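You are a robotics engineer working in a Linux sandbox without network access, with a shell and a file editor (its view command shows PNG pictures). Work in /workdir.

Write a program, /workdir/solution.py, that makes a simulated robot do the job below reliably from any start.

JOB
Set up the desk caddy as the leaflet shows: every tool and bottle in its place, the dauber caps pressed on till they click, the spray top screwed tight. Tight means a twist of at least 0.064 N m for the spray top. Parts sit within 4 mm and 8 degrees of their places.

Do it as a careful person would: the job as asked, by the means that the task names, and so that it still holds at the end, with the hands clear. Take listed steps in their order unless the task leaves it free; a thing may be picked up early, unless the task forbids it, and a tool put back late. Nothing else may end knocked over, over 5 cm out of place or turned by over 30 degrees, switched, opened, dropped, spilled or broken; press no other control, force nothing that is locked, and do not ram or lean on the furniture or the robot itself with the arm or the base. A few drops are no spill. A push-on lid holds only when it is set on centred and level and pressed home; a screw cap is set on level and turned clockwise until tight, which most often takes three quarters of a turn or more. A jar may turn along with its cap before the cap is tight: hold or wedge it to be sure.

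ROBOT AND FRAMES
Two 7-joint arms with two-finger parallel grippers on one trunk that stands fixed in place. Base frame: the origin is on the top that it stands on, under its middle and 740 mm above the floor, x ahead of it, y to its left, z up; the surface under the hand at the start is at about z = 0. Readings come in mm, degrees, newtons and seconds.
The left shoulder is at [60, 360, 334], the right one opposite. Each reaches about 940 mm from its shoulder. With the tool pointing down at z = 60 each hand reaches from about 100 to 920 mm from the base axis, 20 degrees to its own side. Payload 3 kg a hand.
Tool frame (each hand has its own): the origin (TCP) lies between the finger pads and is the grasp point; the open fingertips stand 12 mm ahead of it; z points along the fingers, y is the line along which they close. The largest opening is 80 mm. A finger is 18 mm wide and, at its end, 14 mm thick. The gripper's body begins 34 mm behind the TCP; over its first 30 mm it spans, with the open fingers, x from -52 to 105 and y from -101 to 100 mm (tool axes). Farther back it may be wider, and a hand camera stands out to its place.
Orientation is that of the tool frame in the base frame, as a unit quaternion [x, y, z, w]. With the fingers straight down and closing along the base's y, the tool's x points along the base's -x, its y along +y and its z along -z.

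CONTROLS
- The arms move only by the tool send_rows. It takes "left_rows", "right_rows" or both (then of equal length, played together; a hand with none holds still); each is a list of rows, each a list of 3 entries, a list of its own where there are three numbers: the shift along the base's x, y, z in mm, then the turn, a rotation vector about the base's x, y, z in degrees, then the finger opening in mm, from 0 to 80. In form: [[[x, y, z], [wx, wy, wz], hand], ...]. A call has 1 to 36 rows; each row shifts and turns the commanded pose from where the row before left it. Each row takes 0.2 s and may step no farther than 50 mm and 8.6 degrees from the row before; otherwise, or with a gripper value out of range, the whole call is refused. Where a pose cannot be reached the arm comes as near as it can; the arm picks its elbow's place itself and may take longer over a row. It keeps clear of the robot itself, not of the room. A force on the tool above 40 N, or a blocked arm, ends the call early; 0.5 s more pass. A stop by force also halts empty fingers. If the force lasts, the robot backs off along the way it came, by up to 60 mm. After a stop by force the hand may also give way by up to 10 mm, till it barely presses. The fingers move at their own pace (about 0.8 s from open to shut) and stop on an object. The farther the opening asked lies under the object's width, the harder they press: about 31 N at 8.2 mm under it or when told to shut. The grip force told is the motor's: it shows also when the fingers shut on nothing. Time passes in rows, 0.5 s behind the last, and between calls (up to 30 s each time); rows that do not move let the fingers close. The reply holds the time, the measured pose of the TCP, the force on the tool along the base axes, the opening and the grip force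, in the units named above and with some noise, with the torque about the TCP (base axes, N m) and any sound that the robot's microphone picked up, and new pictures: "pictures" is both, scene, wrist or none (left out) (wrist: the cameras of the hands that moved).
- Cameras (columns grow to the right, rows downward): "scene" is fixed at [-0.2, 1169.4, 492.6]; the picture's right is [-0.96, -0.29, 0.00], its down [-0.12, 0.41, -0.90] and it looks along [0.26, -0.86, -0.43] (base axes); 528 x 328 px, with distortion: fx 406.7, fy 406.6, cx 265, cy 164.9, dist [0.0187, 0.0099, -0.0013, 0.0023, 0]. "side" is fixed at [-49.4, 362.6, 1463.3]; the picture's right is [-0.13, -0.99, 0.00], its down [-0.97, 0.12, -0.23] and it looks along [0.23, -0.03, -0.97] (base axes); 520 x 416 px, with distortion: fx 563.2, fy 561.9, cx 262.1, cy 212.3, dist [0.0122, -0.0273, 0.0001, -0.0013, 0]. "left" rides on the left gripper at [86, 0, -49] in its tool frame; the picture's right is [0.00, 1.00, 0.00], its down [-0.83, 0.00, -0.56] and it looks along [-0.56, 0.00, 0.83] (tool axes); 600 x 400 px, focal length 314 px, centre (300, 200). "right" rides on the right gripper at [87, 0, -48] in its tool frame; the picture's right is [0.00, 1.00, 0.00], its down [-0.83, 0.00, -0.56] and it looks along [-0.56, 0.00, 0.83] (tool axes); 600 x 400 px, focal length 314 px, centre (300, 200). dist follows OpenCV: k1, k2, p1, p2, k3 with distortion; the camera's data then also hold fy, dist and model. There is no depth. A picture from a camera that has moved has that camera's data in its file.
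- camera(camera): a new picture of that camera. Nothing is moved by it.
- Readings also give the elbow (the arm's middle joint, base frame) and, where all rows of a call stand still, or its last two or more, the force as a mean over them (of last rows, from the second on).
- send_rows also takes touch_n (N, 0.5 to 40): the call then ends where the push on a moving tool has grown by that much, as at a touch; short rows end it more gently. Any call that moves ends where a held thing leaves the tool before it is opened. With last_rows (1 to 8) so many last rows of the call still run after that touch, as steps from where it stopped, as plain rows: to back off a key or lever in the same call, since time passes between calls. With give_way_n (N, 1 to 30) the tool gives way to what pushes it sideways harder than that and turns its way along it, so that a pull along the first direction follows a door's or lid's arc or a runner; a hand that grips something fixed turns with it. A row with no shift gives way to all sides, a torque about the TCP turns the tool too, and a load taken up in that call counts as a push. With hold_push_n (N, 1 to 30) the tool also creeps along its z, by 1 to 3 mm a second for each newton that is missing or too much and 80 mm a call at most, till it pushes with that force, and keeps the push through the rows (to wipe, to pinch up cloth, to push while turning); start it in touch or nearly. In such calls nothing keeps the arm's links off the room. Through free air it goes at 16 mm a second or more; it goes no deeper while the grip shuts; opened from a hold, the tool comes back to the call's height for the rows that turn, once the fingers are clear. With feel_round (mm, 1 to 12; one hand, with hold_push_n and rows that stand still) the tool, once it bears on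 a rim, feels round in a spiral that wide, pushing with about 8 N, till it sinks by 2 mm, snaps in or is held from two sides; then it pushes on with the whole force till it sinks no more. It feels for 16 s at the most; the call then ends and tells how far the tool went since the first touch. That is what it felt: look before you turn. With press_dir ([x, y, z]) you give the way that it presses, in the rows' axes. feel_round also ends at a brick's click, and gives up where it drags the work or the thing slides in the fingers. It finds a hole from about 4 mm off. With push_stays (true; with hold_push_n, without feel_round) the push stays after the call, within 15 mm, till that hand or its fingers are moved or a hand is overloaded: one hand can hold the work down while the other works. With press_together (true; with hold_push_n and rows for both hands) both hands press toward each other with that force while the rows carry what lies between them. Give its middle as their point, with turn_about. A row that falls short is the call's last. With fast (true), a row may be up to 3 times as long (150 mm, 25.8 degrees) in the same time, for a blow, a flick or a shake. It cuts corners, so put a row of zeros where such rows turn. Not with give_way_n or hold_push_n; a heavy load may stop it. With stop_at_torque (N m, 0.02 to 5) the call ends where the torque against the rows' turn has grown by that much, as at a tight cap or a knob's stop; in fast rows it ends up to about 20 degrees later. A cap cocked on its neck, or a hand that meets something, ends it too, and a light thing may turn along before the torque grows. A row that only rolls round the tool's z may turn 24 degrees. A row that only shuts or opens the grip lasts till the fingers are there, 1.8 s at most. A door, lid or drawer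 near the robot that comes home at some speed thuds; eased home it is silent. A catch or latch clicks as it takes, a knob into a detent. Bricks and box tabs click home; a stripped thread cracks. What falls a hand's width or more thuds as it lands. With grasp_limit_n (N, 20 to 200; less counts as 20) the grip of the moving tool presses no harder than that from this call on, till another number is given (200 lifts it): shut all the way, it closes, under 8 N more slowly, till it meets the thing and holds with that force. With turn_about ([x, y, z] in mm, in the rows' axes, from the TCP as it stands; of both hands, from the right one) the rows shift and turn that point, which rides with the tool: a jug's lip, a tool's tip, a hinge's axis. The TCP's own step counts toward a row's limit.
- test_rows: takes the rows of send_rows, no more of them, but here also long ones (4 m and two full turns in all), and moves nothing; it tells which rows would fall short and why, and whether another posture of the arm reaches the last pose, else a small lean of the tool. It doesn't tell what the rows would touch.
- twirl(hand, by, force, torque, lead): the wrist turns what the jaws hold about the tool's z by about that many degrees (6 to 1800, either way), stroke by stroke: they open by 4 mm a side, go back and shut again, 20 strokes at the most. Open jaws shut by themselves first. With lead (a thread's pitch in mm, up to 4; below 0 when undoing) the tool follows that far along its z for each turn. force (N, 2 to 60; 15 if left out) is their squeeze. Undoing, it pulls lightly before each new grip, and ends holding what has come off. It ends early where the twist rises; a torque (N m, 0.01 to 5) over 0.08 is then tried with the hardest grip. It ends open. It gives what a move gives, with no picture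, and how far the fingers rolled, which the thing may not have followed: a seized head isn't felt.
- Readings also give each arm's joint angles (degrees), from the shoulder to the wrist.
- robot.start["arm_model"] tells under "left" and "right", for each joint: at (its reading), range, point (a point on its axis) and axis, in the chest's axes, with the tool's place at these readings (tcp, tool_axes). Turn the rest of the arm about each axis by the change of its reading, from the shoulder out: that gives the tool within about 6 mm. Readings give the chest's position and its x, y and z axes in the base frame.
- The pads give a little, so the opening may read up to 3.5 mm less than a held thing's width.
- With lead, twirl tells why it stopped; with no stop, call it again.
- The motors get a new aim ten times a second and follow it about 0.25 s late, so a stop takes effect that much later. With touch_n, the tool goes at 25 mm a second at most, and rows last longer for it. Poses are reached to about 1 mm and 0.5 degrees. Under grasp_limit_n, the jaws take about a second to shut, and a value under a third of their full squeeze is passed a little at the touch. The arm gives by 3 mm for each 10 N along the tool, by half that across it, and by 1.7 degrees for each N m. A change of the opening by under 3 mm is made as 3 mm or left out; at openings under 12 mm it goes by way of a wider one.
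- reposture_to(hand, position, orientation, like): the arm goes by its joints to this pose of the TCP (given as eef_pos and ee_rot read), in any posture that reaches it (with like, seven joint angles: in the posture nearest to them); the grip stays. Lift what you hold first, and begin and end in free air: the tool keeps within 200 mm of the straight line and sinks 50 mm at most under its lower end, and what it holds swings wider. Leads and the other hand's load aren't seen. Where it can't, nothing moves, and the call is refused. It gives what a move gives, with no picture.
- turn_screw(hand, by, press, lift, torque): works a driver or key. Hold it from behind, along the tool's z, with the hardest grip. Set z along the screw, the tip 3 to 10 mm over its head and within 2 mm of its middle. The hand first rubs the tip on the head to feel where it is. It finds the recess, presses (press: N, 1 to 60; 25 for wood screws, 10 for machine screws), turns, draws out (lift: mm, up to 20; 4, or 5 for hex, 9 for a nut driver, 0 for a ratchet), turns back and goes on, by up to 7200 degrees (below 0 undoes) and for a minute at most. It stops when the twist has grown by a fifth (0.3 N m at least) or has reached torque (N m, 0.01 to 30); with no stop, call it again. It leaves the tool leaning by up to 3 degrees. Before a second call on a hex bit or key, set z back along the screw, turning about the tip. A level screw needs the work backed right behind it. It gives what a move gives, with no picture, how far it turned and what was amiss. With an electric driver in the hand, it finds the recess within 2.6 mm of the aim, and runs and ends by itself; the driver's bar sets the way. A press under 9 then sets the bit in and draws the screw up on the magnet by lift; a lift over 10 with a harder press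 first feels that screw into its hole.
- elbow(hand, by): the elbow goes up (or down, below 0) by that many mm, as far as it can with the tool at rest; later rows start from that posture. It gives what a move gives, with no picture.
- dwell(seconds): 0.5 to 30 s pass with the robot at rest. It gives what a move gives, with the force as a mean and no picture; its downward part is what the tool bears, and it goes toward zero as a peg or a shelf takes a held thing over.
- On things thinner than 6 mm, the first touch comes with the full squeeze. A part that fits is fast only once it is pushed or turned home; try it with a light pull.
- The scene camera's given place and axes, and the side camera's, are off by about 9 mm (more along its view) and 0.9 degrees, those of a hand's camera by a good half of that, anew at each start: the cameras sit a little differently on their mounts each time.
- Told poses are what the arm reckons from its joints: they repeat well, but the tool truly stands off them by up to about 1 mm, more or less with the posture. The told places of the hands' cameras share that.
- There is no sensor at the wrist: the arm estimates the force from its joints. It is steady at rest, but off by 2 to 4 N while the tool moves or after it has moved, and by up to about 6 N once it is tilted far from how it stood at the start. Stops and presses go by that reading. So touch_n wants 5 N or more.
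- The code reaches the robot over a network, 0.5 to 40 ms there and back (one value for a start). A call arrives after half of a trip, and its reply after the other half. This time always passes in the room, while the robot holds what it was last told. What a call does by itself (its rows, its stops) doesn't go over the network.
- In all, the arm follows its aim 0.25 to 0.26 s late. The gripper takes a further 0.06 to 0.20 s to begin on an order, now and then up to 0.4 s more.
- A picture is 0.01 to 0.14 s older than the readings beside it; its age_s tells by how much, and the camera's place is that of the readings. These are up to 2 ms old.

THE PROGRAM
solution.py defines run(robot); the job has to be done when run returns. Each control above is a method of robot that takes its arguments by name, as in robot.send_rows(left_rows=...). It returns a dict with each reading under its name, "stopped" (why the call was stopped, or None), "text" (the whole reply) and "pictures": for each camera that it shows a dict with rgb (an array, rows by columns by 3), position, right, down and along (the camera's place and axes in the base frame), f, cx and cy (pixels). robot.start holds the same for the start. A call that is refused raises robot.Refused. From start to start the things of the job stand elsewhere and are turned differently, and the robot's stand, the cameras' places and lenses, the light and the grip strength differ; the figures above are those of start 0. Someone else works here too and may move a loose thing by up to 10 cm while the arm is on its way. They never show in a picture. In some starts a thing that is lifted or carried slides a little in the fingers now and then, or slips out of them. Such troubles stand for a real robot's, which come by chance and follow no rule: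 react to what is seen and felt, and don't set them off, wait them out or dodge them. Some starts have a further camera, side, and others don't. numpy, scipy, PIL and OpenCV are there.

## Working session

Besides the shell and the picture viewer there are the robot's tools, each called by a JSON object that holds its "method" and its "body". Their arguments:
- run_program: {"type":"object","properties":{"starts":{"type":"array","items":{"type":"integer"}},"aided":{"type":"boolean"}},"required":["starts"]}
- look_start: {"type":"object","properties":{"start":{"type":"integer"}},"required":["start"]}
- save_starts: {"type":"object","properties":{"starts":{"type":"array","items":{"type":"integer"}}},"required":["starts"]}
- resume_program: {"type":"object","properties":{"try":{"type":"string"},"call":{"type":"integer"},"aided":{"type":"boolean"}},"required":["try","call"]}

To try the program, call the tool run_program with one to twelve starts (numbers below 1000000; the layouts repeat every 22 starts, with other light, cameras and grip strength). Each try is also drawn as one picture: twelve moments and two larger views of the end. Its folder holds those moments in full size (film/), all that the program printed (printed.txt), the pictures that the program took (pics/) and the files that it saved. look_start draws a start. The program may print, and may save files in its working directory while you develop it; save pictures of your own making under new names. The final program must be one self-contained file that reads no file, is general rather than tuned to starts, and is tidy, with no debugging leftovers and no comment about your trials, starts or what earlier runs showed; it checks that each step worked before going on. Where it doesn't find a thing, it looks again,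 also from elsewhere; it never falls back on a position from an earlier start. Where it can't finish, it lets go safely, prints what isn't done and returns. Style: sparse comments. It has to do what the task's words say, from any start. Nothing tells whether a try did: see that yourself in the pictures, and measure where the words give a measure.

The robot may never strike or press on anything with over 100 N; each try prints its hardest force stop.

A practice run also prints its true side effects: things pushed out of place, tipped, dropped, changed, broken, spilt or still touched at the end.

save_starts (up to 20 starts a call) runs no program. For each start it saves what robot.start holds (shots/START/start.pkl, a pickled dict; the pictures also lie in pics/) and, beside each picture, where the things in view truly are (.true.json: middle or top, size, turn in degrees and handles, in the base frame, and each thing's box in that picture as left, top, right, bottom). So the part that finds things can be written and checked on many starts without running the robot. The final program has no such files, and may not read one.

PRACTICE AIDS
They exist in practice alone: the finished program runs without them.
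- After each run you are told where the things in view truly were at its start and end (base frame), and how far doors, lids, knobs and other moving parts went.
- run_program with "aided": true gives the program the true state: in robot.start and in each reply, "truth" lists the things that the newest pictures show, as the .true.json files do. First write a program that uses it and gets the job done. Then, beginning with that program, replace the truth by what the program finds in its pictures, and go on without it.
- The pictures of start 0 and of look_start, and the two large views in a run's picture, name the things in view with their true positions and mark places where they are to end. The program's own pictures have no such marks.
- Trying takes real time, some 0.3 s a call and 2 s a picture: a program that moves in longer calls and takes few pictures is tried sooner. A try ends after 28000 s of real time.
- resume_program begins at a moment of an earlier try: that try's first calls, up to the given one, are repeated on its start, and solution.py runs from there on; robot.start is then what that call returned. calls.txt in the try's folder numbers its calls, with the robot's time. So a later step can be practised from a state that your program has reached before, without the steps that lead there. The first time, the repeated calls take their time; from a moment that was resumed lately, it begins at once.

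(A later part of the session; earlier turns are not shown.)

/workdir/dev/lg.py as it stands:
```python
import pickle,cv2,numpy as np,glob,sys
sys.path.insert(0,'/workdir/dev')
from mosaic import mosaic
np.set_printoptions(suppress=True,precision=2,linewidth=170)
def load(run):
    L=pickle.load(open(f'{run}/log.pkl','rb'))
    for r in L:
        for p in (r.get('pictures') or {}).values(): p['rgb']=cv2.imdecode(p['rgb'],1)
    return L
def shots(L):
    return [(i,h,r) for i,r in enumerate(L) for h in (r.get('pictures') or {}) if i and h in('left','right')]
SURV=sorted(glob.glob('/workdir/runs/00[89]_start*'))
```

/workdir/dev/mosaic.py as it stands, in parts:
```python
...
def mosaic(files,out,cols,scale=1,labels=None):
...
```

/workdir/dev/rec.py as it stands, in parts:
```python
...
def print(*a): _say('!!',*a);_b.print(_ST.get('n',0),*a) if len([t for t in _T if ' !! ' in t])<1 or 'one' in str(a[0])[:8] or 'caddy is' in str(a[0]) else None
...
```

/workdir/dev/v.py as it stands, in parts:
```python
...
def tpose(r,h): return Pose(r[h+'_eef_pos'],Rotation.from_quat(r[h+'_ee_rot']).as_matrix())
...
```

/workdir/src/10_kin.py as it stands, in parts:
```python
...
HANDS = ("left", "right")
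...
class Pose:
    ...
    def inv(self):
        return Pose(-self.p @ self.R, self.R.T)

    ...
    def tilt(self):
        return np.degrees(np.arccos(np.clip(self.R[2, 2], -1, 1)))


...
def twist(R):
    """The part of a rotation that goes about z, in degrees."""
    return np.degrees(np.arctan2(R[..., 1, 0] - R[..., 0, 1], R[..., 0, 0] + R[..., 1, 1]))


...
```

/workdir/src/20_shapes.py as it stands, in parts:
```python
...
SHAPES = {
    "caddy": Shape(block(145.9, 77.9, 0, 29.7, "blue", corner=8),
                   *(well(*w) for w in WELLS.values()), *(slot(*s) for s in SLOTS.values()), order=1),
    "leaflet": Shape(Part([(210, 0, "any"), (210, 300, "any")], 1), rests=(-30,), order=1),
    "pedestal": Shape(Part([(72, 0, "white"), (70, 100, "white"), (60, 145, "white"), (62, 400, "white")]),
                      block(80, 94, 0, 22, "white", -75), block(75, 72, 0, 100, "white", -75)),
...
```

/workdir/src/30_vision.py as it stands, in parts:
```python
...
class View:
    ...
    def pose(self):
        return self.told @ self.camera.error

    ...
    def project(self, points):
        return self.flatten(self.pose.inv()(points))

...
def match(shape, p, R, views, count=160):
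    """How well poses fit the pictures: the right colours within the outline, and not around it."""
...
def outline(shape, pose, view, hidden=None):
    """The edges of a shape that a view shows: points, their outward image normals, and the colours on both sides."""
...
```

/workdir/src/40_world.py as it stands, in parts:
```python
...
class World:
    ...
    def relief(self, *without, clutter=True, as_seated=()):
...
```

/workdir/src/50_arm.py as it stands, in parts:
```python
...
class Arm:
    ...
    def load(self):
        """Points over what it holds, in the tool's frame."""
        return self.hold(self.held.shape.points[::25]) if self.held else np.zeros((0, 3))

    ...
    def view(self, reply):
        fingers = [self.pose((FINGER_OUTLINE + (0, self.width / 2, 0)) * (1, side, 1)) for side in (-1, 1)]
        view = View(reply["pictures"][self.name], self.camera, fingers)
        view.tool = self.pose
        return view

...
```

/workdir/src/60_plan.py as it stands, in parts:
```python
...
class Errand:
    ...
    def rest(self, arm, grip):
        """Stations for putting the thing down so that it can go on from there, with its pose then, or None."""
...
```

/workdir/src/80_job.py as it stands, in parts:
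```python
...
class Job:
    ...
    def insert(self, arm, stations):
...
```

```bash
cd /workdir
cat > dev/st.py <<'EOF'
from v import *
class _R:
    class Refused(Exception): pass
    def test_rows(s,**k): return {'text':''}
_LC={}
def rundir(n): return sorted(glob.glob('/workdir/runs/'+n+'*'))[-1]
def logof(n):
    if n not in _LC: _LC[n]=pickle.load(open(rundir(n)+'/log.pkl','rb'))
    return _LC[n]
def state(n,i,after=False):
    """job with readings after call i and the world as before it (or before the next call)"""
    L=logof(n);r=_R();r.start=L[0];j=Job(r);rd=j.arms[0].readings
    for x in L[:i+1]: rd.update({k:v for k,v in x.items() if k!='pictures'})
    w=L[min(i+after,len(L)-1)]['world'];W=j.world;W.wall=w['wall'];P=lambda a:a and Pose(*a)
    for name,(p,h,f) in w['things'].items(): W[name].pose,W[name].host,W[name].fast=P(p),h and W[h],f
    W.clutter=np.kron(L[0]['clutter'],np.ones((5,5),np.float32));W.bulk=np.kron(L[0]['bulk'],np.ones((5,5)))>0
    for a in j.arms:
        e,t,h,hold,tk,a.opening=w['arms'][a.name];a.camera.error,a.camera.table=P(e),t
        a.held,a.hold,a.taken=h and W[h],P(hold),tk and tuple(map(P,tk))
        if a.held: a.held.pose=a.pose@a.hold
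    j.arm=j.view=None
    for a in j.arms:
        p=(L[i].get('pictures') or {}).get(a.name)
        if p: j.arm,j.view=a,a.view({'pictures':{a.name:{**p,'rgb':cv2.imdecode(p['rgb'],1)}}})
    j.rec=L[i];return j
def picidx(n): return [i for i,r in enumerate(logof(n)) if i and set(r.get('pictures') or ())&set(HANDS)]
EOF
cat > dev/sv.py <<'EOF'
"""sv.py cols scale run:i[-j][:names] ...  draws the model's outlines (after the call's processing)"""
import sys; sys.path.insert(0,'/workdir/dev')
from st import *
ims=[];lab=[];sc=float(sys.argv[2])
for a in sys.argv[3:]:
    n,i,*rest=a.split(':');lo,_,hi=i.partition('-')
    for i in [i for i in picidx(n) if int(lo)<=i<=int(hi or lo)]:
        j=state(n,i,True);W=j.world;v=j.view
        im=cv2.resize(v.rgb[...,::-1],None,fx=sc,fy=sc,interpolation=cv2.INTER_CUBIC)
        for t in W.things.values():
            if t.pose is None or t.name=='leaflet' or (rest and not any(t.name.startswith(x) for x in rest[0].split(','))): continue
            P=outline(t.shape,t.pose,v,W.relief(t,clutter=False).hides if t is not j.arm.held else None)[0]
            for u in ((v.project(P)[0]+.5)*sc).astype(int): im[max(u[1],0):u[1]+1+(sc>1.4),max(u[0],0):u[0]+1+(sc>1.4)]=(0,0,255) if t is j.arm.held else (0,255,255)
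        ims.append(im);lab.append(f'{n[-2:]}:{i}{j.arm.name[0]}')
mosaic(ims,'/workdir/view/a.png',int(sys.argv[1]),1,lab)
EOF
export OMP_NUM_THREADS=1; python dev/sv.py 2 1.1 030_start59:72 030_start49:290 030_start64:485-492 030_start64:558; sed -n '/^485 /,/^502 /p' runs/030_start64/trace.txt | cut -c1-200
```

```text
485 t877   hold [ 2.5 -0.1 -5.9] [-0.   3.  -0.2] like 0.87 w 10.1 SLID
485 t877 insert glue pen right s92 b57 y90 c0.0
487 t884   travel right [362. 216. 188.] c0.0 q[57, 52, -12, 67, 50, 105, 41]
488 t885   hold [-7.8  0.1 -2.5] [ 0.1  0.9 -0. ] like 0.82 w 10.1 SLID
488 t885   sight caddy [-0.8  0.1  0. ] 0.1 0.57
488 t885   aim [  1.6  -1.1 -85.5] [-0.3 -1.1 -0. ]
490 t887   hold [ 0.2  0.1 -0. ] [0.  0.1 0. ] like 0.88 w 10.1 
490 t887   sight caddy [ 0.3 -0.   0. ] -0.1 0.60
490 t887   aim [ -0.2   0.  -78.5] [ 0.3 -0.   0. ]
491 t890   feel True left [ 0.   0.1 67.8] F[ 1.  0. -0.]
492 t907   push [362.5 214.2 164.3] Fz8 Tz0.39 
493 t908   feel True left [ 0.   0.2 66.7] F[-0. -2.  3.]
494 t909 !! glue pen: it won't go in
494 t909 insert glue pen right s85 b56 y90 c0.0
496 t913   travel right [364. 215. 182.] c0.0 q[55, 52, -10, 68, 47, 103, 41]
497 t914   hold [-0.7  0.1  0.1] [ 0.  -0.2  0. ] like 0.85 w 9.8 
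497 t914   sight caddy [ 0.  -0.1  0. ] -0.0 0.63
497 t914   aim [  0.8   0.4 -80. ] [ 0.2  0.3 -0. ]
498 t917   feel True left [ 0.5  0.2 68.1] F[ 1. -0. -0.]
499 t934   push [364.6 215.6 164.3] Fz8 Tz0.3 
500 t936   feel True left [-0.1 -0.3 67.5] F[ 1.  0. -0.]
501 t936 !! glue pen: it won't go in
501 t936 insert glue pen right s84 b56 y90 c0.0
503 t940   travel right [364. 215. 180.] c0.0 q[54, 52, -7, 68, 46, 102, 42]
504 t941   hold [ 6.7 -0.7  2.9] [ 0.2 -0.7  0.4] like 0.75 w 9.8 SLID
504 t941   sight caddy [-0.1 -0.1  0. ] -0.0 0.59
504 t941   aim [ -2.3   0.4 -71.5] [0.3 0.5 0. ]
506 t943   hold [  6.2   0.3 -12.9] [-0.   3.3 -0.4] like 0.93 w 9.8 SLID
506 t943   sight caddy [ 0.  -0.2  0. ] 0.0 0.59
506 t943   aim [  7.3  -0.  -69.8] [-0.6 -3.4  0. ]
506 t943 !! glue pen: it has shifted in the fingers
506 t943 insert glue pen right s99 b53 y90 c0.0
508 t948   travel right [369. 216. 196.] c0.0 q[54, 49, -7, 69, 44, 101, 42]
509 t949   hold [-0.   0.1 -0. ] [0. 0. 0.] like 0.93 w 9.8 
509 t949   sight caddy [-0.1  0.4  0. ] 0.0 0.72
509 t949   aim [ -0.3  -0.5 -78.9] [-0.1  0.3 -0. ]
510 t952   feel True left [ 0.3 -0.6 52.1] F[ 2. -2.  2.]
511 t970   push [368.3 213.8 163. ] Fz7 Tz0.09 
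512 t971   feel True left [ 0.1 -0.4 51.3] F[ 2. -1.  0.]
513 t972 !! glue pen: it won't go in
513 t972 insert glue pen right s99 b53 y90 c0.0
515 t976   travel right [370. 216. 196.] c0.0 q[52, 49, -4, 69, 42, 100, 44]
516 t977   hold [-4.   0.9 -3.8] [-0.2  1.7 -0.3] like 0.93 w 9.8 SLID
516 t977   sight caddy [0.4 0.1 0. ] -0.0 0.70
516 t977   aim [  1.5  -0.6 -81.6] [-0.4 -1.8 -0. ]
518 t979   hold [-0.4 -0.2  0. ] [-0.  -0.1 -0. ] like 0.99 w 9.8 
518 t979   sight caddy [-0.3 -0.2  0. ] -0.0 0.68
518 t979   aim [ -0.5   0.  -78.8] [0.2 0.4 0. ]
519 t982   feel True left [-0.3  0.4 54.4] F[2. 0. 0.]
520 t1000   push [370.3 212.6 161.6] Fz6 Tz0.28 
521 t1001   feel True left [-1.2 -0.1 52. ] F[ 1.  0. -1.]
522 t1002 !! glue pen: it won't go in
522 t1002 insert glue pen right s95 b52 y90 c0.0
524 t1006   travel right [370. 216. 191.] c0.0 q[51, 49, -2, 70, 40, 98, 44]
525 t1007   hold [  5.9   0.5 -13.1] [0.1 3.9 0.1] like 0.97 w 9.8 SLID
525 t1007   sight caddy [ 0.1 -0.1  0. ] -0.0 0.69
525 t1007   aim [  6.   -2.1 -68.7] [-0.  -3.7  0. ]
525 t1007 !! glue pen: it has shifted in the fingers
525 t1007 insert glue pen right s105 b48 y90 c0.0
527 t1012   travel right [376. 212. 201.] c0.0 q[52, 46, -3, 72, 38, 96, 44]
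528 t1013   hold [-1.   0.4 -2.3] [-0.4  0.7 -0.2] like 0.72 w 9.8 SLID
528 t1013   sight caddy [0.1 0.1 0. ] 0.1 0.71
528 t1013   aim [  1.1   2.  -78.8] [-0.4 -0.8 -0. ]
529 t1018   feel True left [ 2.3  0.4 14.7] F[ 1. -1.  0.]
530 t1025   push [396.  210.6  99.5] Fz-0 Tz0.36 stopped in row 10 (right hand): it sank and bears again, or is held from two sides; the commanded pose is now the measured one
531 t1026   feel False left [-0.1 -0.3 -0.2] F[ 2. -1. -1.]
532 t1029 !! glue pen: it won't go in
532 t1029 insert glue pen right s105 b47 y90 c0.0
534 t1033   travel right [377. 214. 200.] c0.0 q[51, 46, -1, 71, 36, 95, 45]
535 t1034   hold [-1.9 -0.2  4.2] [-0.1 -2.3 -0.4] like 0.97 w 9.8 SLID
535 t1034   sight caddy [-0.   0.1  0. ] 0.0 0.69
535 t1034   aim [ -0.6   1.9 -81.4] [ 0.   2.4 -0. ]
537 t1036   hold [-0.   0.1 -0. ] [-0.  0.  0.] like 0.63 w 9.8 
537 t1036   sight caddy [-0.  0.  0.] 0.0 0.71
537 t1036   aim [  0.4  -0.8 -78.2] [-0.4 -0.  -0. ]
538 t1041   feel True left [ 2.3  0.3 14.6] F[ 2. -1. -0.]
539 t1047   push [395.4 212.   99.2] Fz1 Tz0.26 stopped in row 10 (right hand): it sank and bears again, or is held from two sides; the commanded pose is now the measured one
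540 t1049   feel False left [-0.7 -0.3 -0.5] F[ 1. -0. -1.]
541 t1051 !! glue pen: it won't go in
541 t1051 take detail brush left s89 b-75 y0 c9.0 at [462.4 487.   18.8] y164.3 t90
544 t1062   travel right [ 204. -756.  380.] c0.0 q[-3, -46, -54, 134, -36, 80, 31]
551 t1074   travel left [439. 402.  48.] c3.0 q[-18, 14, 7, 153, -70, 16, -49]
552 t1074   sight detail brush [ 2.1 -0.2  0. ] 0.2 0.63
553 t1076   feel False left [ 0.5  0.4 -0.3] F[ 2. -2.  1.]
555 t1079   hold [-0.1  1.2  0.1] [ 0.   0.1 -0.1] like 0.74 w 8.4 
555 t1079 insert detail brush left s89 b-75 y-90 c1.0
557 t1084   travel left [372. 241. 185.] c1.0 q[7, 6, -18, 151, 60, 88, -160]
558 t1085   hold [-0.2  0.9  0. ] [ 0.  0. -0.] like 0.60 w 8.4 
558 t1085   sight caddy [0. 0. 0.] 0.0 0.00
558 t1085 !! detail brush: the cup doesn't look as it should
558 t1085 seek caddy
560 t1092   travel left [203. 756. 379.] c0.0 q[-91, -26, 18, 136, 9, 68, -7]
595 t1144   sight caddy [ 0.2 -0.3  0. ] -0.0 0.44
595 t1144   find caddy [333.5 133.    0. ] y-91.1 t0 0.24
595 t1144   sight caddy [ 0.2 -0.3  0. ] -0.0 0.44
595 t1144   seek [333.5 133.   -0. ] y-91.1 t0
595 t1144 insert detail brush left s89 b-75 y-90 c1.0
598 t1158   travel left [373. 240. 185.] c1.0 q[54, 33, -54, 126, 41, 116, -181]
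599 t1159   hold [ 0.1  0.8 -0. ] [-0.  -0.   0.1] like 0.56 w 8.4 
599 t1159   sight caddy [0. 0. 0.] 0.0 0.00
599 t1159 !! detail brush: the cup doesn't look as it should
599 t1159 seek caddy
602 t1169   travel left [204. 755. 380.] c0.0 q[-67, -24, -3, 136, -1, 68, 0]
636 t1218   sight caddy [-0.  -0.2  0. ] 0.0 0.45
636 t1218   find caddy [333.4 132.7  -0. ] y-91.1 t0 0.24
636 t1218   sight caddy [-0.  -0.2  0. ] 0.0 0.45
636 t1218   seek [333.4 132.8  -0. ] y-91.1 t0
636 t1218 insert detail brush left s88 b-75 y-90 c1.0
639 t1232   travel left [373. 240. 184.] c1.0 q[54, 34, -54, 125, 42, 117, -181]
640 t1233   hold [-0.1  1.4 -0. ] [-0.1 -0.   0.2] like 0.44 w 8.2 
640 t1233   sight caddy [0. 0. 0.] 0.0 0.00
640 t1233 !! detail brush: the cup doesn't look as it should
640 t1233 seek caddy
643 t1243   travel left [204. 755. 379.] c0.0 q[-67, -24, -2, 136, -1, 68, 1]
677 t1292   sight caddy [-0.   0.1  0. ] -0.0 0.44
677 t1292   find caddy [333.4 132.9   0. ] y-91.1 t0 0.24
677 t1292   sight caddy [-0.   0.1  0. ] -0.0 0.44
677 t1292   seek [333.4 132.9  -0. ] y-91.1 t0
677 t1292 insert detail brush left s89 b-75 y-90 c1.0
680 t1306   travel left [373. 240. 184.] c1.0 q[53, 33, -53, 126, 41, 116, -180]
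681 t1307   hold [-0.   1.5 -0.3] [-0.1 -0.1  0.3] like 0.34 w 8.3 
681 t1307   sight caddy [0. 0. 0.] 0.0 0.00
681 t1307 !! detail brush: the cup doesn't look as it should
681 t1307 seek caddy
684 t1317   travel left [204. 754. 380.] c0.0 q[-67, -24, -3, 136, -1, 68, 1]
718 t1370   sight caddy [0.1 0.  0. ] -0.0 0.43
718 t1370   find caddy [333.5 132.9   0. ] y-91.1 t0 0.23
718 t1370   sight caddy [0.1 0.  0. ] -0.0 0.43
718 t1370   seek [333.5 132.9  -0. ] y-91.1 t0
718 t1370 insert detail brush left s88 b-75 y-90 c1.0
721 t1384   travel left [373. 240. 185.] c1.0 q[54, 34, -54, 125, 41, 116, -181]
722 t1385   hold [-0.1  1.6 -0.2] [-0.1 -0.1  0.3] like 0.26 w 8.3 
722 t1385   sight caddy [0. 0. 0.] 0.0 0.00
722 t1385 !! detail brush: the cup doesn't look as it should
722 t1385 seek caddy
725 t1395   travel left [204. 754. 379.] c0.0 q[-67, -24, -2, 136, -1, 68, 1]
759 t1448   sight caddy [ 0.  -0.1  0. ] -0.0 0.44
759 t1448   find caddy [333.5 132.9  -0. ] y-91.1 t0 0.24
759 t1448   sight caddy [ 0.  -0.1  0. ] -0.0 0.44
759 t1448   seek [333.5 132.9  -0. ] y-91.1 t0
759 t1448 insert detail brush left s89 b-75 y-90 c1.0
762 t1462   travel left [373. 239. 185.] c1.0 q[53, 32, -52, 126, 41, 116, -180]
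763 t1463   hold [-0.2  1.5 -0.2] [-0.1 -0.1  0.3] like 0.41 w 8.3 
763 t1463   sight caddy [0. 0. 0.] 0.0 0.00
763 t1463 !! detail brush: the cup doesn't look as it should
763 t1463 seek caddy
766 t1473   travel left [203. 754. 380.] c0.0 q[-67, -24, -2, 136, -1, 68, 1]
800 t1525   sight caddy [ 0. -0.  0.] 0.0 0.44
800 t1525   find caddy [333.5 132.8   0. ] y-91.1 t0 0.24
800 t1525   sight caddy [ 0. -0.  0.] 0.0 0.44
800 t1525   seek [333.5 132.9  -0. ] y-91.1 t0
800 t1525 insert detail brush left s89 b-75 y-90 c0.0
802 t1536   travel left [372. 241. 185.] c0.0 q[31, 8, -41, 151, 62, 90, -161]
803 t1537   hold [  1.1   0.9 -16.6] [-0.1 -8.1  0. ] like 0.29 w 8.2 SLID
803 t1537   sight caddy [0. 0. 0.] 0.0 0.00
803 t1537 !! detail brush: the cup doesn't look as it should
803 t1537 seek caddy
805 t1544   travel left [204. 754. 380.] c0.0 q[-80, -25, 9, 137, 4, 68, -4]
839 t1597   sight caddy [0.  0.1 0. ] -0.0 0.46
839 t1597   seek [333.5 132.9  -0. ] y-91.1 t0
839 t1597 insert detail brush left s89 b-67 y-90 c0.0
842 t1608   travel left [377. 240. 185.] c0.0 q[48, 22, -46, 130, 37, 104, -173]
843 t1609   hold [ 0.2 -0.3 -0.1] [-0.  -0.1  0.1] like 0.43 w 8.2 
843 t1609   sight caddy [0. 0. 0.] 0.0 0.00
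843 t1609 !! detail brush: the cup doesn't look as it should
843 t1609 seek caddy
846 t1619   travel left [204. 755. 380.] c0.0 q[-67, -24, -3, 136, -1, 68, 1]
880 t1668   sight caddy [ 0. -0.  0.] 0.0 0.45
880 t1668   find caddy [333.6 132.9   0. ] y-91.1 t0 0.25
880 t1668   sight caddy [ 0. -0.  0.] 0.0 0.45
880 t1668   seek [333.6 132.9  -0. ] y-91.1 t0
880 t1668 take mop brush right s92 b-60 y0 c15.7 at [290.9 535.   20. ] y164.5 t90
881 t1676 !! mop brush: the right hand finds no way there
881 t1676 take mop brush right s92 b60 y0 c15.7 at [290.9 535.   20. ] y164.5 t90
881 t1676 !! mop brush: the right hand finds no way there
881 t1676 take mop brush right s90 b75 y0 c21.9 at [290.9 535.   20. ] y164.5 t90
881 t1676 !! mop brush: the right hand finds no way there
881 t1676 take mop brush left s52 b-68 y0 c23.0 at [290.9 535.   20. ] y164.5 t90
887 t1696   odd {'heard': 'thud'}
887 t1696   travel left [278. 485.  55.] c12.4 q[-23, 2, -4, 171, -85, 26, -52]
888 t1697   sight mop brush [-0.5  0.1  0. ] 0.2 0.89
889 t1699   feel True left [-0.5  0.3 18.6] F[-1. -0.  4.]
889 t1699 !! mop brush: the hand met something
889 t1699 take mop brush left s50 b-68 y0 c28.2 at [290.1 535.2  20. ] y164.7 t90
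894 t1713   travel left [277. 486.  52.] c10.9 q[-48, 3, 13, 169, -124, 18, -17]
895 t1714   sight mop brush [0. 0. 0.] 0.0 0.00
895 t1714   sight rack [-0.3  0.6  0. ] 0.1 0.41
895 t1714   find rack [279.8 420.6   0. ] y-95.5 t0 0.10
895 t1714   sight rack [-0.3  0.6  0. ] 0.1 0.41
895 t1714   sight mop brush [0. 0. 0.] 0.0 0.00
895 t1714   find mop brush None 0.00
895 t1714   find mop brush None 0.00
895 t1714   find mop brush None 0.00
895 t1714   find mop brush None 0.00
895 t1714   sight mop brush [0. 0. 0.] 0.0 0.00
895 t1714 !! mop brush: it isn't where it was
895 t1714 seek mop brush
895 t1714 !! mop brush: the left hand finds no way there
895 t1714 seek mop brush
895 t1714 !! mop brush: the left hand finds no way there
895 t1714 seek mop brush
895 t1714 !! mop brush: the left hand finds no way there
895 t1714 seek mop brush
895 t1714 !! creaser: the left hand finds no way there
895 t1714 seek mop brush
895 t1714 !! creaser: the left hand finds no way there
895 t1714 seek mop brush
895 t1714 !! creaser: the left hand finds no way there
895 t1714 seek mop brush
895 t1714 !! creaser: the left hand finds no way there
895 t1714 seek mop brush
895 t1714 !! creaser: the left hand finds no way there
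895 t1714 seek mop brush
895 t1714 !! creaser: the left hand finds no way there
895 t1714 seek mop brush
895 t1714 !! creaser: the left hand finds no way there
895 t1714 seek mop brush
895 t1714 !! creaser: the left hand finds no way there
895 t1714 seek mop brush
895 t1714 !! ruler: the left hand finds no way there
895 t1714 seek mop brush
895 t1714 !! ruler: the left hand finds no way there
895 t1714 seek mop brush
895 t1714 !! ruler: the left hand finds no way there
895 t1714 seek mop brush
895 t1714 !! ruler: the left hand finds no way there
895 t1714 seek mop brush
895 t1714 !! ruler: the left hand finds no way there
895 t1714 seek mop brush
895 t1714 !! ruler: the left hand finds no way there
895 t1714 seek mop brush
895 t1714 !! ruler: the left hand finds no way there
895 t1714 seek mop brush
895 t1714 !! ruler: the left hand finds no way there
895 t1714 inspect 
895 t1714 seek mop brush
895 t1714 !! black dauber: the left hand finds no way there
895 t1714 seek mop brush
895 t1714 !! black dauber: the left hand finds no way there
895 t1714 seek mop brush
895 t1714 !! black dauber: the left hand finds no way there
895 t1714 seek mop brush
895 t1714 !! black dauber: the left hand finds no way there
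895 t1714 seek mop brush
895 t1714 !! black dauber: the left hand finds no way there
895 t1714 seek mop brush
895 t1714 !! black dauber: the left hand finds no way there
895 t1714 seek mop brush
895 t1714 !! black dauber: the left hand finds no way there
895 t1714 seek mop brush
895 t1714 !! black dauber: the left hand finds no way there
895 t1714 seek mop brush
895 t1714 !! glue pen: the left hand finds no way there
895 t1714 seek mop brush
895 t1714 !! glue pen: the left hand finds no way there
895 t1714 seek mop brush
895 t1714 !! glue pen: the left hand finds no way there
895 t1714 seek mop brush
895 t1714 !! glue pen: the left hand finds no way there
895 t1714 seek mop brush
895 t1714 !! glue pen: the left hand finds no way there
895 t1714 seek mop brush
895 t1714 !! glue pen: the left hand finds no way there
895 t1714 seek mop brush
895 t1714 !! glue pen: the left hand finds no way there
895 t1714 seek mop brush
895 t1714 !! glue pen: the left hand finds no way there
895 t1714 seek mop brush
895 t1714 !! detail brush: the left hand finds no way there
895 t1714 seek mop brush
895 t1714 !! detail brush: the left hand finds no way there
895 t1714 seek mop brush
895 t1714 !! detail brush: the left hand finds no way there
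895 t1714 seek mop brush
895 t1714 !! detail brush: the left hand finds no way there
895 t1714 seek mop brush
895 t1714 !! detail brush: the left hand finds no way there
895 t1714 seek mop brush
895 t1714 !! detail brush: the left hand finds no way there
895 t1714 seek mop brush
895 t1714 !! detail brush: the left hand finds no way there
895 t1714 seek mop brush
895 t1714 !! detail brush: the left hand finds no way there
895 t1714 seek mop brush
895 t1714 !! mop brush: the left hand finds no way there
895 t1714 seek mop brush
895 t1714 !! mop brush: the left hand finds no way there
895 t1714 seek mop brush
895 t1714 !! mop brush: the left hand finds no way there
895 t1714 seek mop brush
895 t1714 !! mop brush: the left hand finds no way there
895 t1714 seek mop brush
895 t1714 !! mop brush: the left hand finds no way there
895 t1714 seek mop brush
895 t1714 !! mop brush: the left hand finds no way there
895 t1714 seek mop brush
895 t1714 !! mop brush: the left hand finds no way there
895 t1714 seek mop brush
895 t1714 !! mop brush: the left hand finds no way there
895 t1714 seek mop brush
895 t1714 !! creaser: the left hand finds no way there
895 t1714 seek mop brush
895 t1714 !! creaser: the left hand finds no way there
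895 t1714 seek mop brush
895 t1714 !! creaser: the left hand finds no way there
895 t1714 seek mop brush
895 t1714 !! creaser: the left hand finds no way there
895 t1714 seek mop brush
895 t1714 !! creaser: the left hand finds no way there
895 t1714 seek mop brush
895 t1714 !! creaser: the left hand finds no way there
895 t1714 seek mop brush
895 t1714 !! creaser: the left hand finds no way there
895 t1714 seek mop brush
895 t1714 !! creaser: the left hand finds no way there
895 t1714 seek mop brush
895 t1714 !! ruler: the left hand finds no way there
895 t1714 seek mop brush
895 t1714 !! ruler: the left hand finds no way there
895 t1714 seek mop brush
895 t1714 !! ruler: the left hand finds no way there
895 t1714 seek mop brush
895 t1714 !! ruler: the left hand finds no way there
895 t1714 seek mop brush
895 t1714 !! ruler: the left hand finds no way there
895 t1714 seek mop brush
895 t1714 !! ruler: the left hand finds no way there
895 t1714 seek mop brush
895 t1714 !! ruler: the left hand finds no way there
895 t1714 seek mop brush
895 t1714 !! ruler: the left hand finds no way there
895 t1714 inspect 
895 t1714 seek mop brush
895 t1714 !! black dauber: the left hand finds no way there
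895 t1714 seek mop brush
895 t1714 !! black dauber: the left hand finds no way there
895 t1714 seek mop brush
895 t1714 !! black dauber: the left hand finds no way there
895 t1714 seek mop brush
895 t1714 !! black dauber: the left hand finds no way there
895 t1714 seek mop brush
895 t1714 !! black dauber: the left hand finds no way there
895 t1714 seek mop brush
895 t1714 !! black dauber: the left hand finds no way there
895 t1714 seek mop brush
895 t1714 !! black dauber: the left hand finds no way there
895 t1714 seek mop brush
895 t1714 !! black dauber: the left hand finds no way there
895 t1714 seek mop brush
895 t1714 !! glue pen: the left hand finds no way there
895 t1714 seek mop brush
895 t1714 !! glue pen: the left hand finds no way there
895 t1714 seek mop brush
895 t1714 !! glue pen: the left hand finds no way there
895 t1714 seek mop brush
895 t1714 !! glue pen: the left hand finds no way there
895 t1714 seek mop brush
895 t1714 !! glue pen: the left hand finds no way there
895 t1714 seek mop brush
895 t1714 !! glue pen: the left hand finds no way there
895 t1714 seek mop brush
895 t1714 !! glue pen: the left hand finds no way there
895 t1714 seek mop brush
895 t1714 !! glue pen: the left hand finds no way there
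895 t1714 seek mop brush
895 t1714 !! detail brush: the left hand finds no way there
895 t1714 seek mop brush
895 t1714 !! detail brush: the left hand finds no way there
895 t1714 seek mop brush
895 t1714 !! detail brush: the left hand finds no way there
895 t1714 seek mop brush
895 t1714 !! detail brush: the left hand finds no way there
895 t1714 seek mop brush
895 t1714 !! detail brush: the left hand finds no way there
895 t1714 seek mop brush
895 t1714 !! detail brush: the left hand finds no way there
895 t1714 seek mop brush
895 t1714 !! detail brush: the left hand finds no way there
895 t1714 seek mop brush
895 t1714 !! detail brush: the left hand finds no way there
895 t1714 seek mop brush
895 t1714 !! mop brush: the left hand finds no way there
895 t1714 seek mop brush
895 t1714 !! mop brush: the left hand finds no way there
895 t1714 seek mop brush
895 t1714 !! mop brush: the left hand finds no way there
895 t1714 seek mop brush
895 t1714 !! mop brush: the left hand finds no way there
895 t1714 seek mop brush
895 t1714 !! mop brush: the left hand finds no way there
895 t1714 seek mop brush
895 t1714 !! mop brush: the left hand finds no way there
895 t1714 seek mop brush
895 t1714 !! mop brush: the left hand finds no way there
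895 t1714 seek mop brush
895 t1714 !! mop brush: the left hand finds no way there
895 t1714 seek mop brush
895 t1714 !! creaser: the left hand finds no way there
895 t1714 seek mop brush
895 t1714 !! creaser: the left hand finds no way there
895 t1714 seek mop brush
895 t1714 !! creaser: the left hand finds no way there
895 t1714 seek mop brush
895 t1714 !! creaser: the left hand finds no way there
895 t1714 seek mop brush
895 t1714 !! creaser: the left hand finds no way there
895 t1714 seek mop brush
895 t1714 !! creaser: the left hand finds no way there
895 t1714 seek mop brush
895 t1714 !! creaser: the left hand finds no way there
895 t1714 seek mop brush
895 t1714 !! creaser: the left hand finds no way there
895 t1714 seek mop brush
895 t1714 !! ruler: the left hand finds no way there
895 t1714 seek mop brush
895 t1714 !! ruler: the left hand finds no way there
895 t1714 seek mop brush
895 t1714 !! ruler: the left hand finds no way there
895 t1714 seek mop brush
895 t1714 !! ruler: the left hand finds no way there
895 t1714 seek mop brush
895 t1714 !! ruler: the left hand finds no way there
895 t1714 seek mop brush
895 t1714 !! ruler: the left hand finds no way there
895 t1714 seek mop brush
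895 t1714 !! ruler: the left hand finds no way there
895 t1714 seek mop brush
895 t1714 !! ruler: the left hand finds no way there
895 t1714 inspect 
895 t1714 !! Not done: black dauber, first cap, glue pen, detail brush, mop brush, creaser, ruler
```

View /workdir/view/a.png

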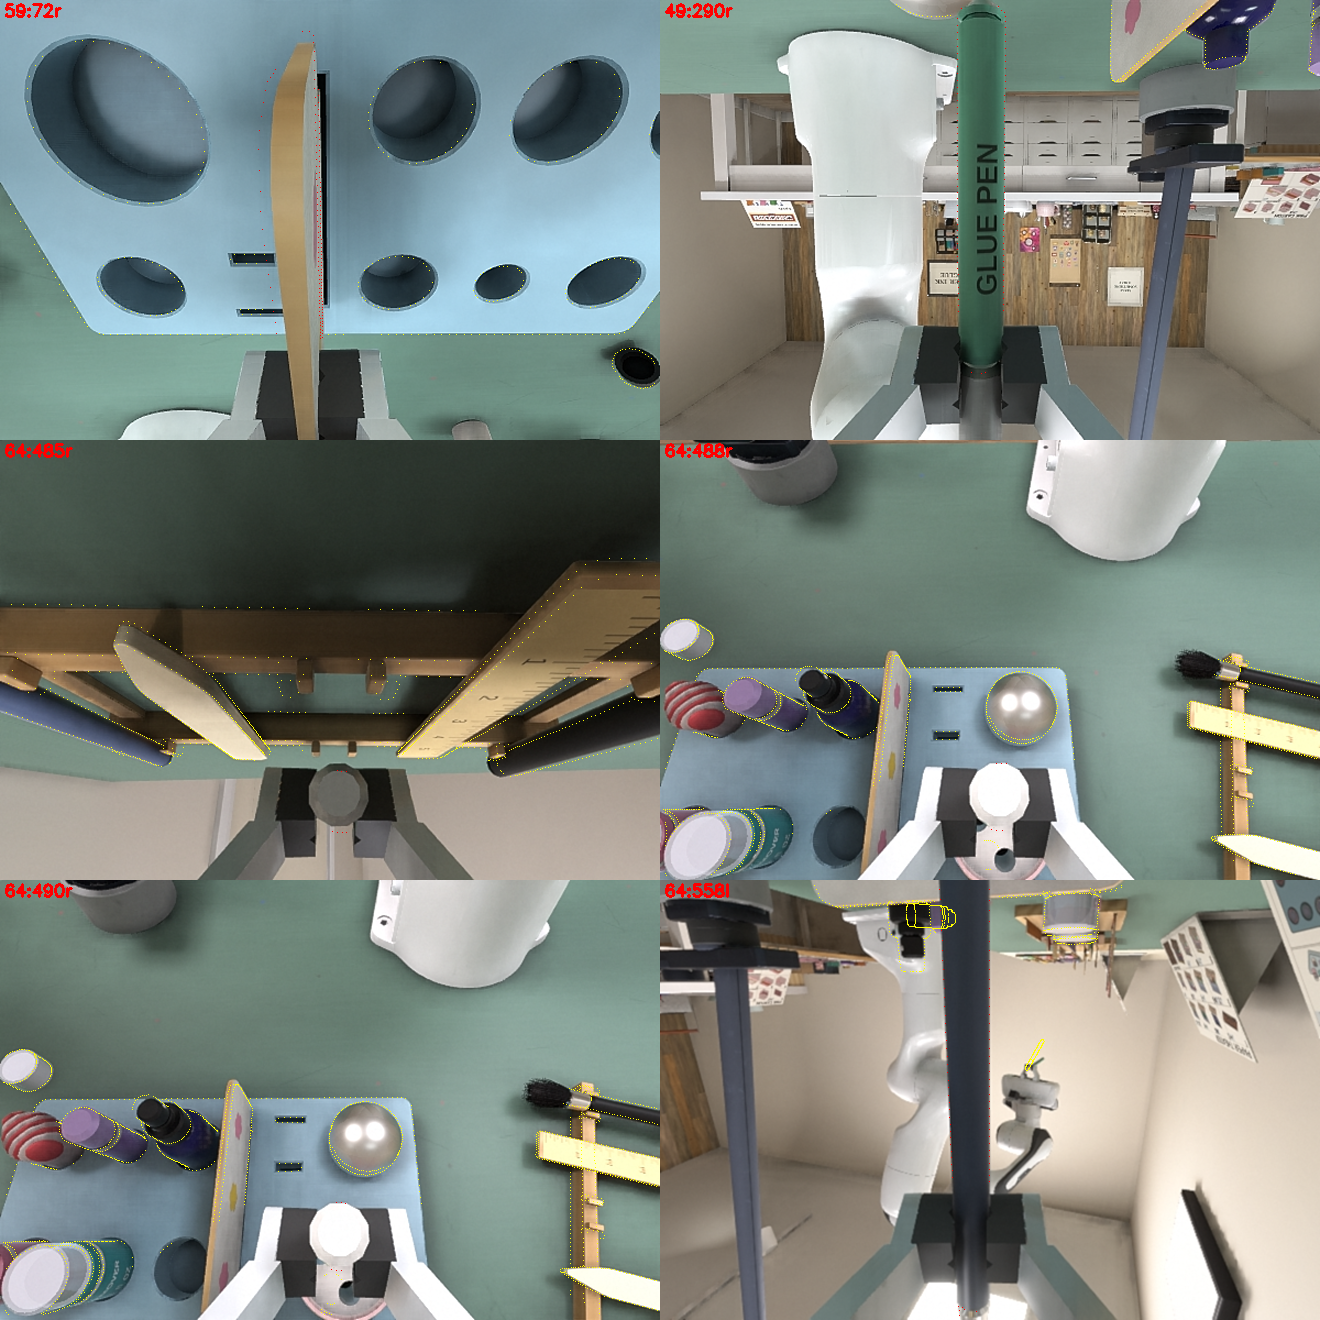

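```bash
cd /workdir && cat > dev/tr.py <<'EOF'
"""tr.py run [lo hi] : compact trace (steps only without a range)"""
import sys,glob,re
run=sorted(glob.glob('/workdir/runs/'+sys.argv[1]+'*'))[-1];lo,hi=map(int,sys.argv[2:4]) if len(sys.argv)>3 else (0,10**6)
seen={};n=0
for l in open(run+'/trace.txt'):
    m=re.match(r'(\d+) t\d+ (.*)',l)
    if not m: print(l.rstrip()[:150]);continue
    i,t=int(m[1]),m[2]
    if not lo<=i<=hi or (len(sys.argv)<4 and t.startswith('  ') and 'odd' not in t): continue
    k=(i,t);seen[k]=seen.get(k,0)+1
    if seen[k]==1:
        print(i,re.sub(r'\s+',' ',t)[:170]);n+=1
        if n>=70: print('...');break
EOF
cat > dev/ev.py <<'EOF'
"""ev.py run [lo hi] [names]: model minus truth (centre, axis/yaw) for held things, or named things, at each picture"""
import sys; sys.path.insert(0,'/workdir/dev')
from st import *
n=sys.argv[1];L=logof(n);lo,hi=map(int,sys.argv[2:4]) if len(sys.argv)>3 else (0,10**6);names=sys.argv[4].split(',') if len(sys.argv)>4 else None
last={}
for i in picidx(n):
    if not lo<=i<=hi or i+1>=len(L): continue
    w=L[i+1]['world'];out=[]
    for t in L[i].get('truth') or []:
        nm=NAMES.get(t['name'],t['name'])
        if nm not in w['things'] or w['things'][nm][0] is None: continue
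        held=[h for h in HANDS if w['arms'][h][2]==nm]
        if not (any(nm.startswith(x) for x in names) if names else held): continue
        p=Pose(*w['things'][nm][0]);s=SHAPES[nm];c=p((s.corners.min(0)+s.corners.max(0))/2)
        txt=f"{nm[:6]} d{(c-t['centre']).round(1)} tilt {p.tilt():.1f}/{t['tilt']} yaw {twist(p.R):.0f}/{t['yaw']:.0f}"
        if held:
            r=[x for x in L[:i+1] if held[0]+'_eef_pos' in x][-1];txt+=f" true-in-hand {tpose(r,held[0]).inv()(t['centre']).round(1)}"
        out.append(txt)
    if out: print(i,' | '.join(out))
EOF
export OMP_NUM_THREADS=1; python -c "
import sys; sys.path.insert(0,'dev')
from st import *
L=logof('030_start64');print(L[490]['truth'][-3:]);print([k for k in L[490]])"; python dev/ev.py 030_start64 60 560 | cut -c1-130
```

```text
[{'name': 'glue pen', 'centre': [362.0, 215.0, 153.0], 'size': [11.0, 11.0, 122.0], 'yaw': 75.0, 'tilt': 4, 'foot_top_z': [91.0, 214.0]}, {'name': 'detail brush', 'centre': [445.0, 419.0, 19.0], 'size': [10.0, 10.0, 145.0], 'yaw': 164.0, 'tilt': 90, 'foot_top_z': [12.0, 25.0]}, {'name': 'dauber cap', 'centre': [374.0, 16.0, 80.0], 'size': [32.0, 32.0, 19.0], 'yaw': 168.0, 'tilt': 0, 'foot_top_z': [70.0, 89.0]}]
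['stopped', 'text', 'clock', 'left_eef_pos', 'left_ee_rot', 'left_contact_force', 'left_mean force', 'left_wrist_torque', 'left_width', 'left_finger_force', 'left_joint angles', 'left_elbow', 'right_eef_pos', 'right_ee_rot', 'right_contact_force', 'right_mean force', 'right_wrist_torque', 'right_width', 'right_finger_force', 'right_joint angles', 'right_elbow', "right joints allow a turn about the tool's z of", 'chest position', 'chest axes', 'truth', 'pictures', 'call', 'world']
63 divide d[-1.3  1.5 -0.2] tilt 0.2/0 yaw -73/-73 true-in-hand [-1.7  0.8 27.6]
66 divide d[-0.5 -0.5  0.3] tilt 0.3/1 yaw 0/0 true-in-hand [-1.6  0.3 28. ]
84 black  d[2.2 0.6 0. ] tilt 0.4/0 yaw -0/176 true-in-hand [-1.8  0.2 24. ]
145 teal d d[ 1.5  0.2 -0.5] tilt 0.3/0 yaw 0/107 true-in-hand [-0.9 -0.1 15.5]
148 teal d d[0.3 0.8 0.3] tilt 0.2/0 yaw 45/151 true-in-hand [-0.8  0.1 16.2]
157 pink d d[1.4 1.1 0.3] tilt 0.3/0 yaw 0/89 true-in-hand [-1.3  0.3 16.3]
160 pink d d[1.5 0.7 0.1] tilt 0.2/0 yaw 15/104 true-in-hand [-1.7  0.1 16. ]
223 spritz d[ 0.6  0.5 -0.6] tilt 0.1/1 yaw -0/-94 true-in-hand [ 0.4 -0.2 17. ]
226 spritz d[ 0.9  0.1 -0. ] tilt 0.3/0 yaw -15/-109 true-in-hand [ 0.   0.3 17.5]
235 mister d[ 1.2 -0.8 -0.7] tilt 0.3/1 yaw -0/27 true-in-hand [-0.4  0.5 34.5]
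238 mister d[ 1.2 -0.4  0.2] tilt 0.2/1 yaw -0/26 true-in-hand [-0.6  0.4 35.3]
257 scrubb d[-0.1  0.7  0.2] tilt 0.2/0 yaw -0/-88 true-in-hand [-2.6  0.4  8.3]
260 scrubb d[0.3 0.1 0.5] tilt 0.3/1 yaw -45/-133 true-in-hand [-2.   0.3  8.8]
437 dome b d[-0.6  0.2 -0.2] tilt 0.4/0 yaw -0/116 true-in-hand [-4.6 -0.  12. ]
441 dome b d[ 0.8 -1.1  2.1] tilt 0.2/0 yaw 75/-167 true-in-hand [-5.6  0.4 14.1]
460 cup d[-15.4  -2.   -0.2] tilt 0.1/0 yaw -47/-126 true-in-hand [ 0.4 11.8 28.2]
466 cup d[-11.8   9.4  -0.3] tilt 0.3/0 yaw -90/-169 true-in-hand [ 0.9 11.3 28. ]
485 glue p d[ 0.8  3.5 -3. ] tilt 87.1/90 yaw -15/164 true-in-hand [-21.8  -0.5  17.2]
488 glue p d[-4.2  0.5  4.3] tilt 1.1/3 yaw -92/75 true-in-hand [-21.8  -0.4  17.8]
490 glue p d[-4.5  0.2  4. ] tilt 0.3/4 yaw -92/75 true-in-hand [-22.1   0.   17.6]
497 glue p d[-6.1 -0.3  4.5] tilt 0.4/6 yaw -92/68 true-in-hand [-22.4   0.5  16.2]
504 glue p d[-4.2 -0.4 -3. ] tilt 0.6/8 yaw -92/67 true-in-hand [-22.5   0.3  15.4]
506 glue p d[-13.    0.3  -9.7] tilt 3.4/8 yaw -92/67 true-in-hand [-22.5  -0.1  15.6]
509 glue p d[-12.6  -0.  -10.4] tilt 0.3/11 yaw -92/67 true-in-hand [-22.7   0.3  15.5]
516 glue p d[-15.8   1.3  -7.3] tilt 1.8/13 yaw -92/66 true-in-hand [-22.8  -0.4  14.6]
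518 glue p d[-15.8   1.2  -7.6] tilt 0.4/15 yaw -92/67 true-in-hand [-22.8  -0.5  14.4]
525 glue p d[-26.3   2.3 -17.4] tilt 3.7/21 yaw -92/68 true-in-hand [-23.1  -0.6  11.4]
528 glue p d[-27.1   1.9 -18.2] tilt 0.9/25 yaw -92/68 true-in-hand [-23.6   0.   11.3]
535 glue p d[-27.2   0.7 -16.8] tilt 2.4/29 yaw -92/68 true-in-hand [-24.    0.3   9.6]
537 glue p d[-27.8   1.3 -15.1] tilt 0.4/27 yaw -92/68 true-in-hand [-24.4  -0.    9.9]
552 glue p d[ -2.    5.8 -33. ] tilt 49.6/80 yaw -159/16 true-in-hand [-24.2   0.5   8.2]
555 glue p d[ -2.    5.8 -33. ] tilt 49.6/80 yaw -159/16 true-in-hand [-24.2   0.5   8.2] | detail d[-0.1 -1.8 -0.1] tilt 89.9/90 
558 glue p d[ -2.    5.8 -33. ] tilt 49.6/80 yaw -159/16 true-in-hand [-24.2   0.5   8.2] | detail d[ 0.4 -0.5  1.8] tilt 0.4/0 ya
```

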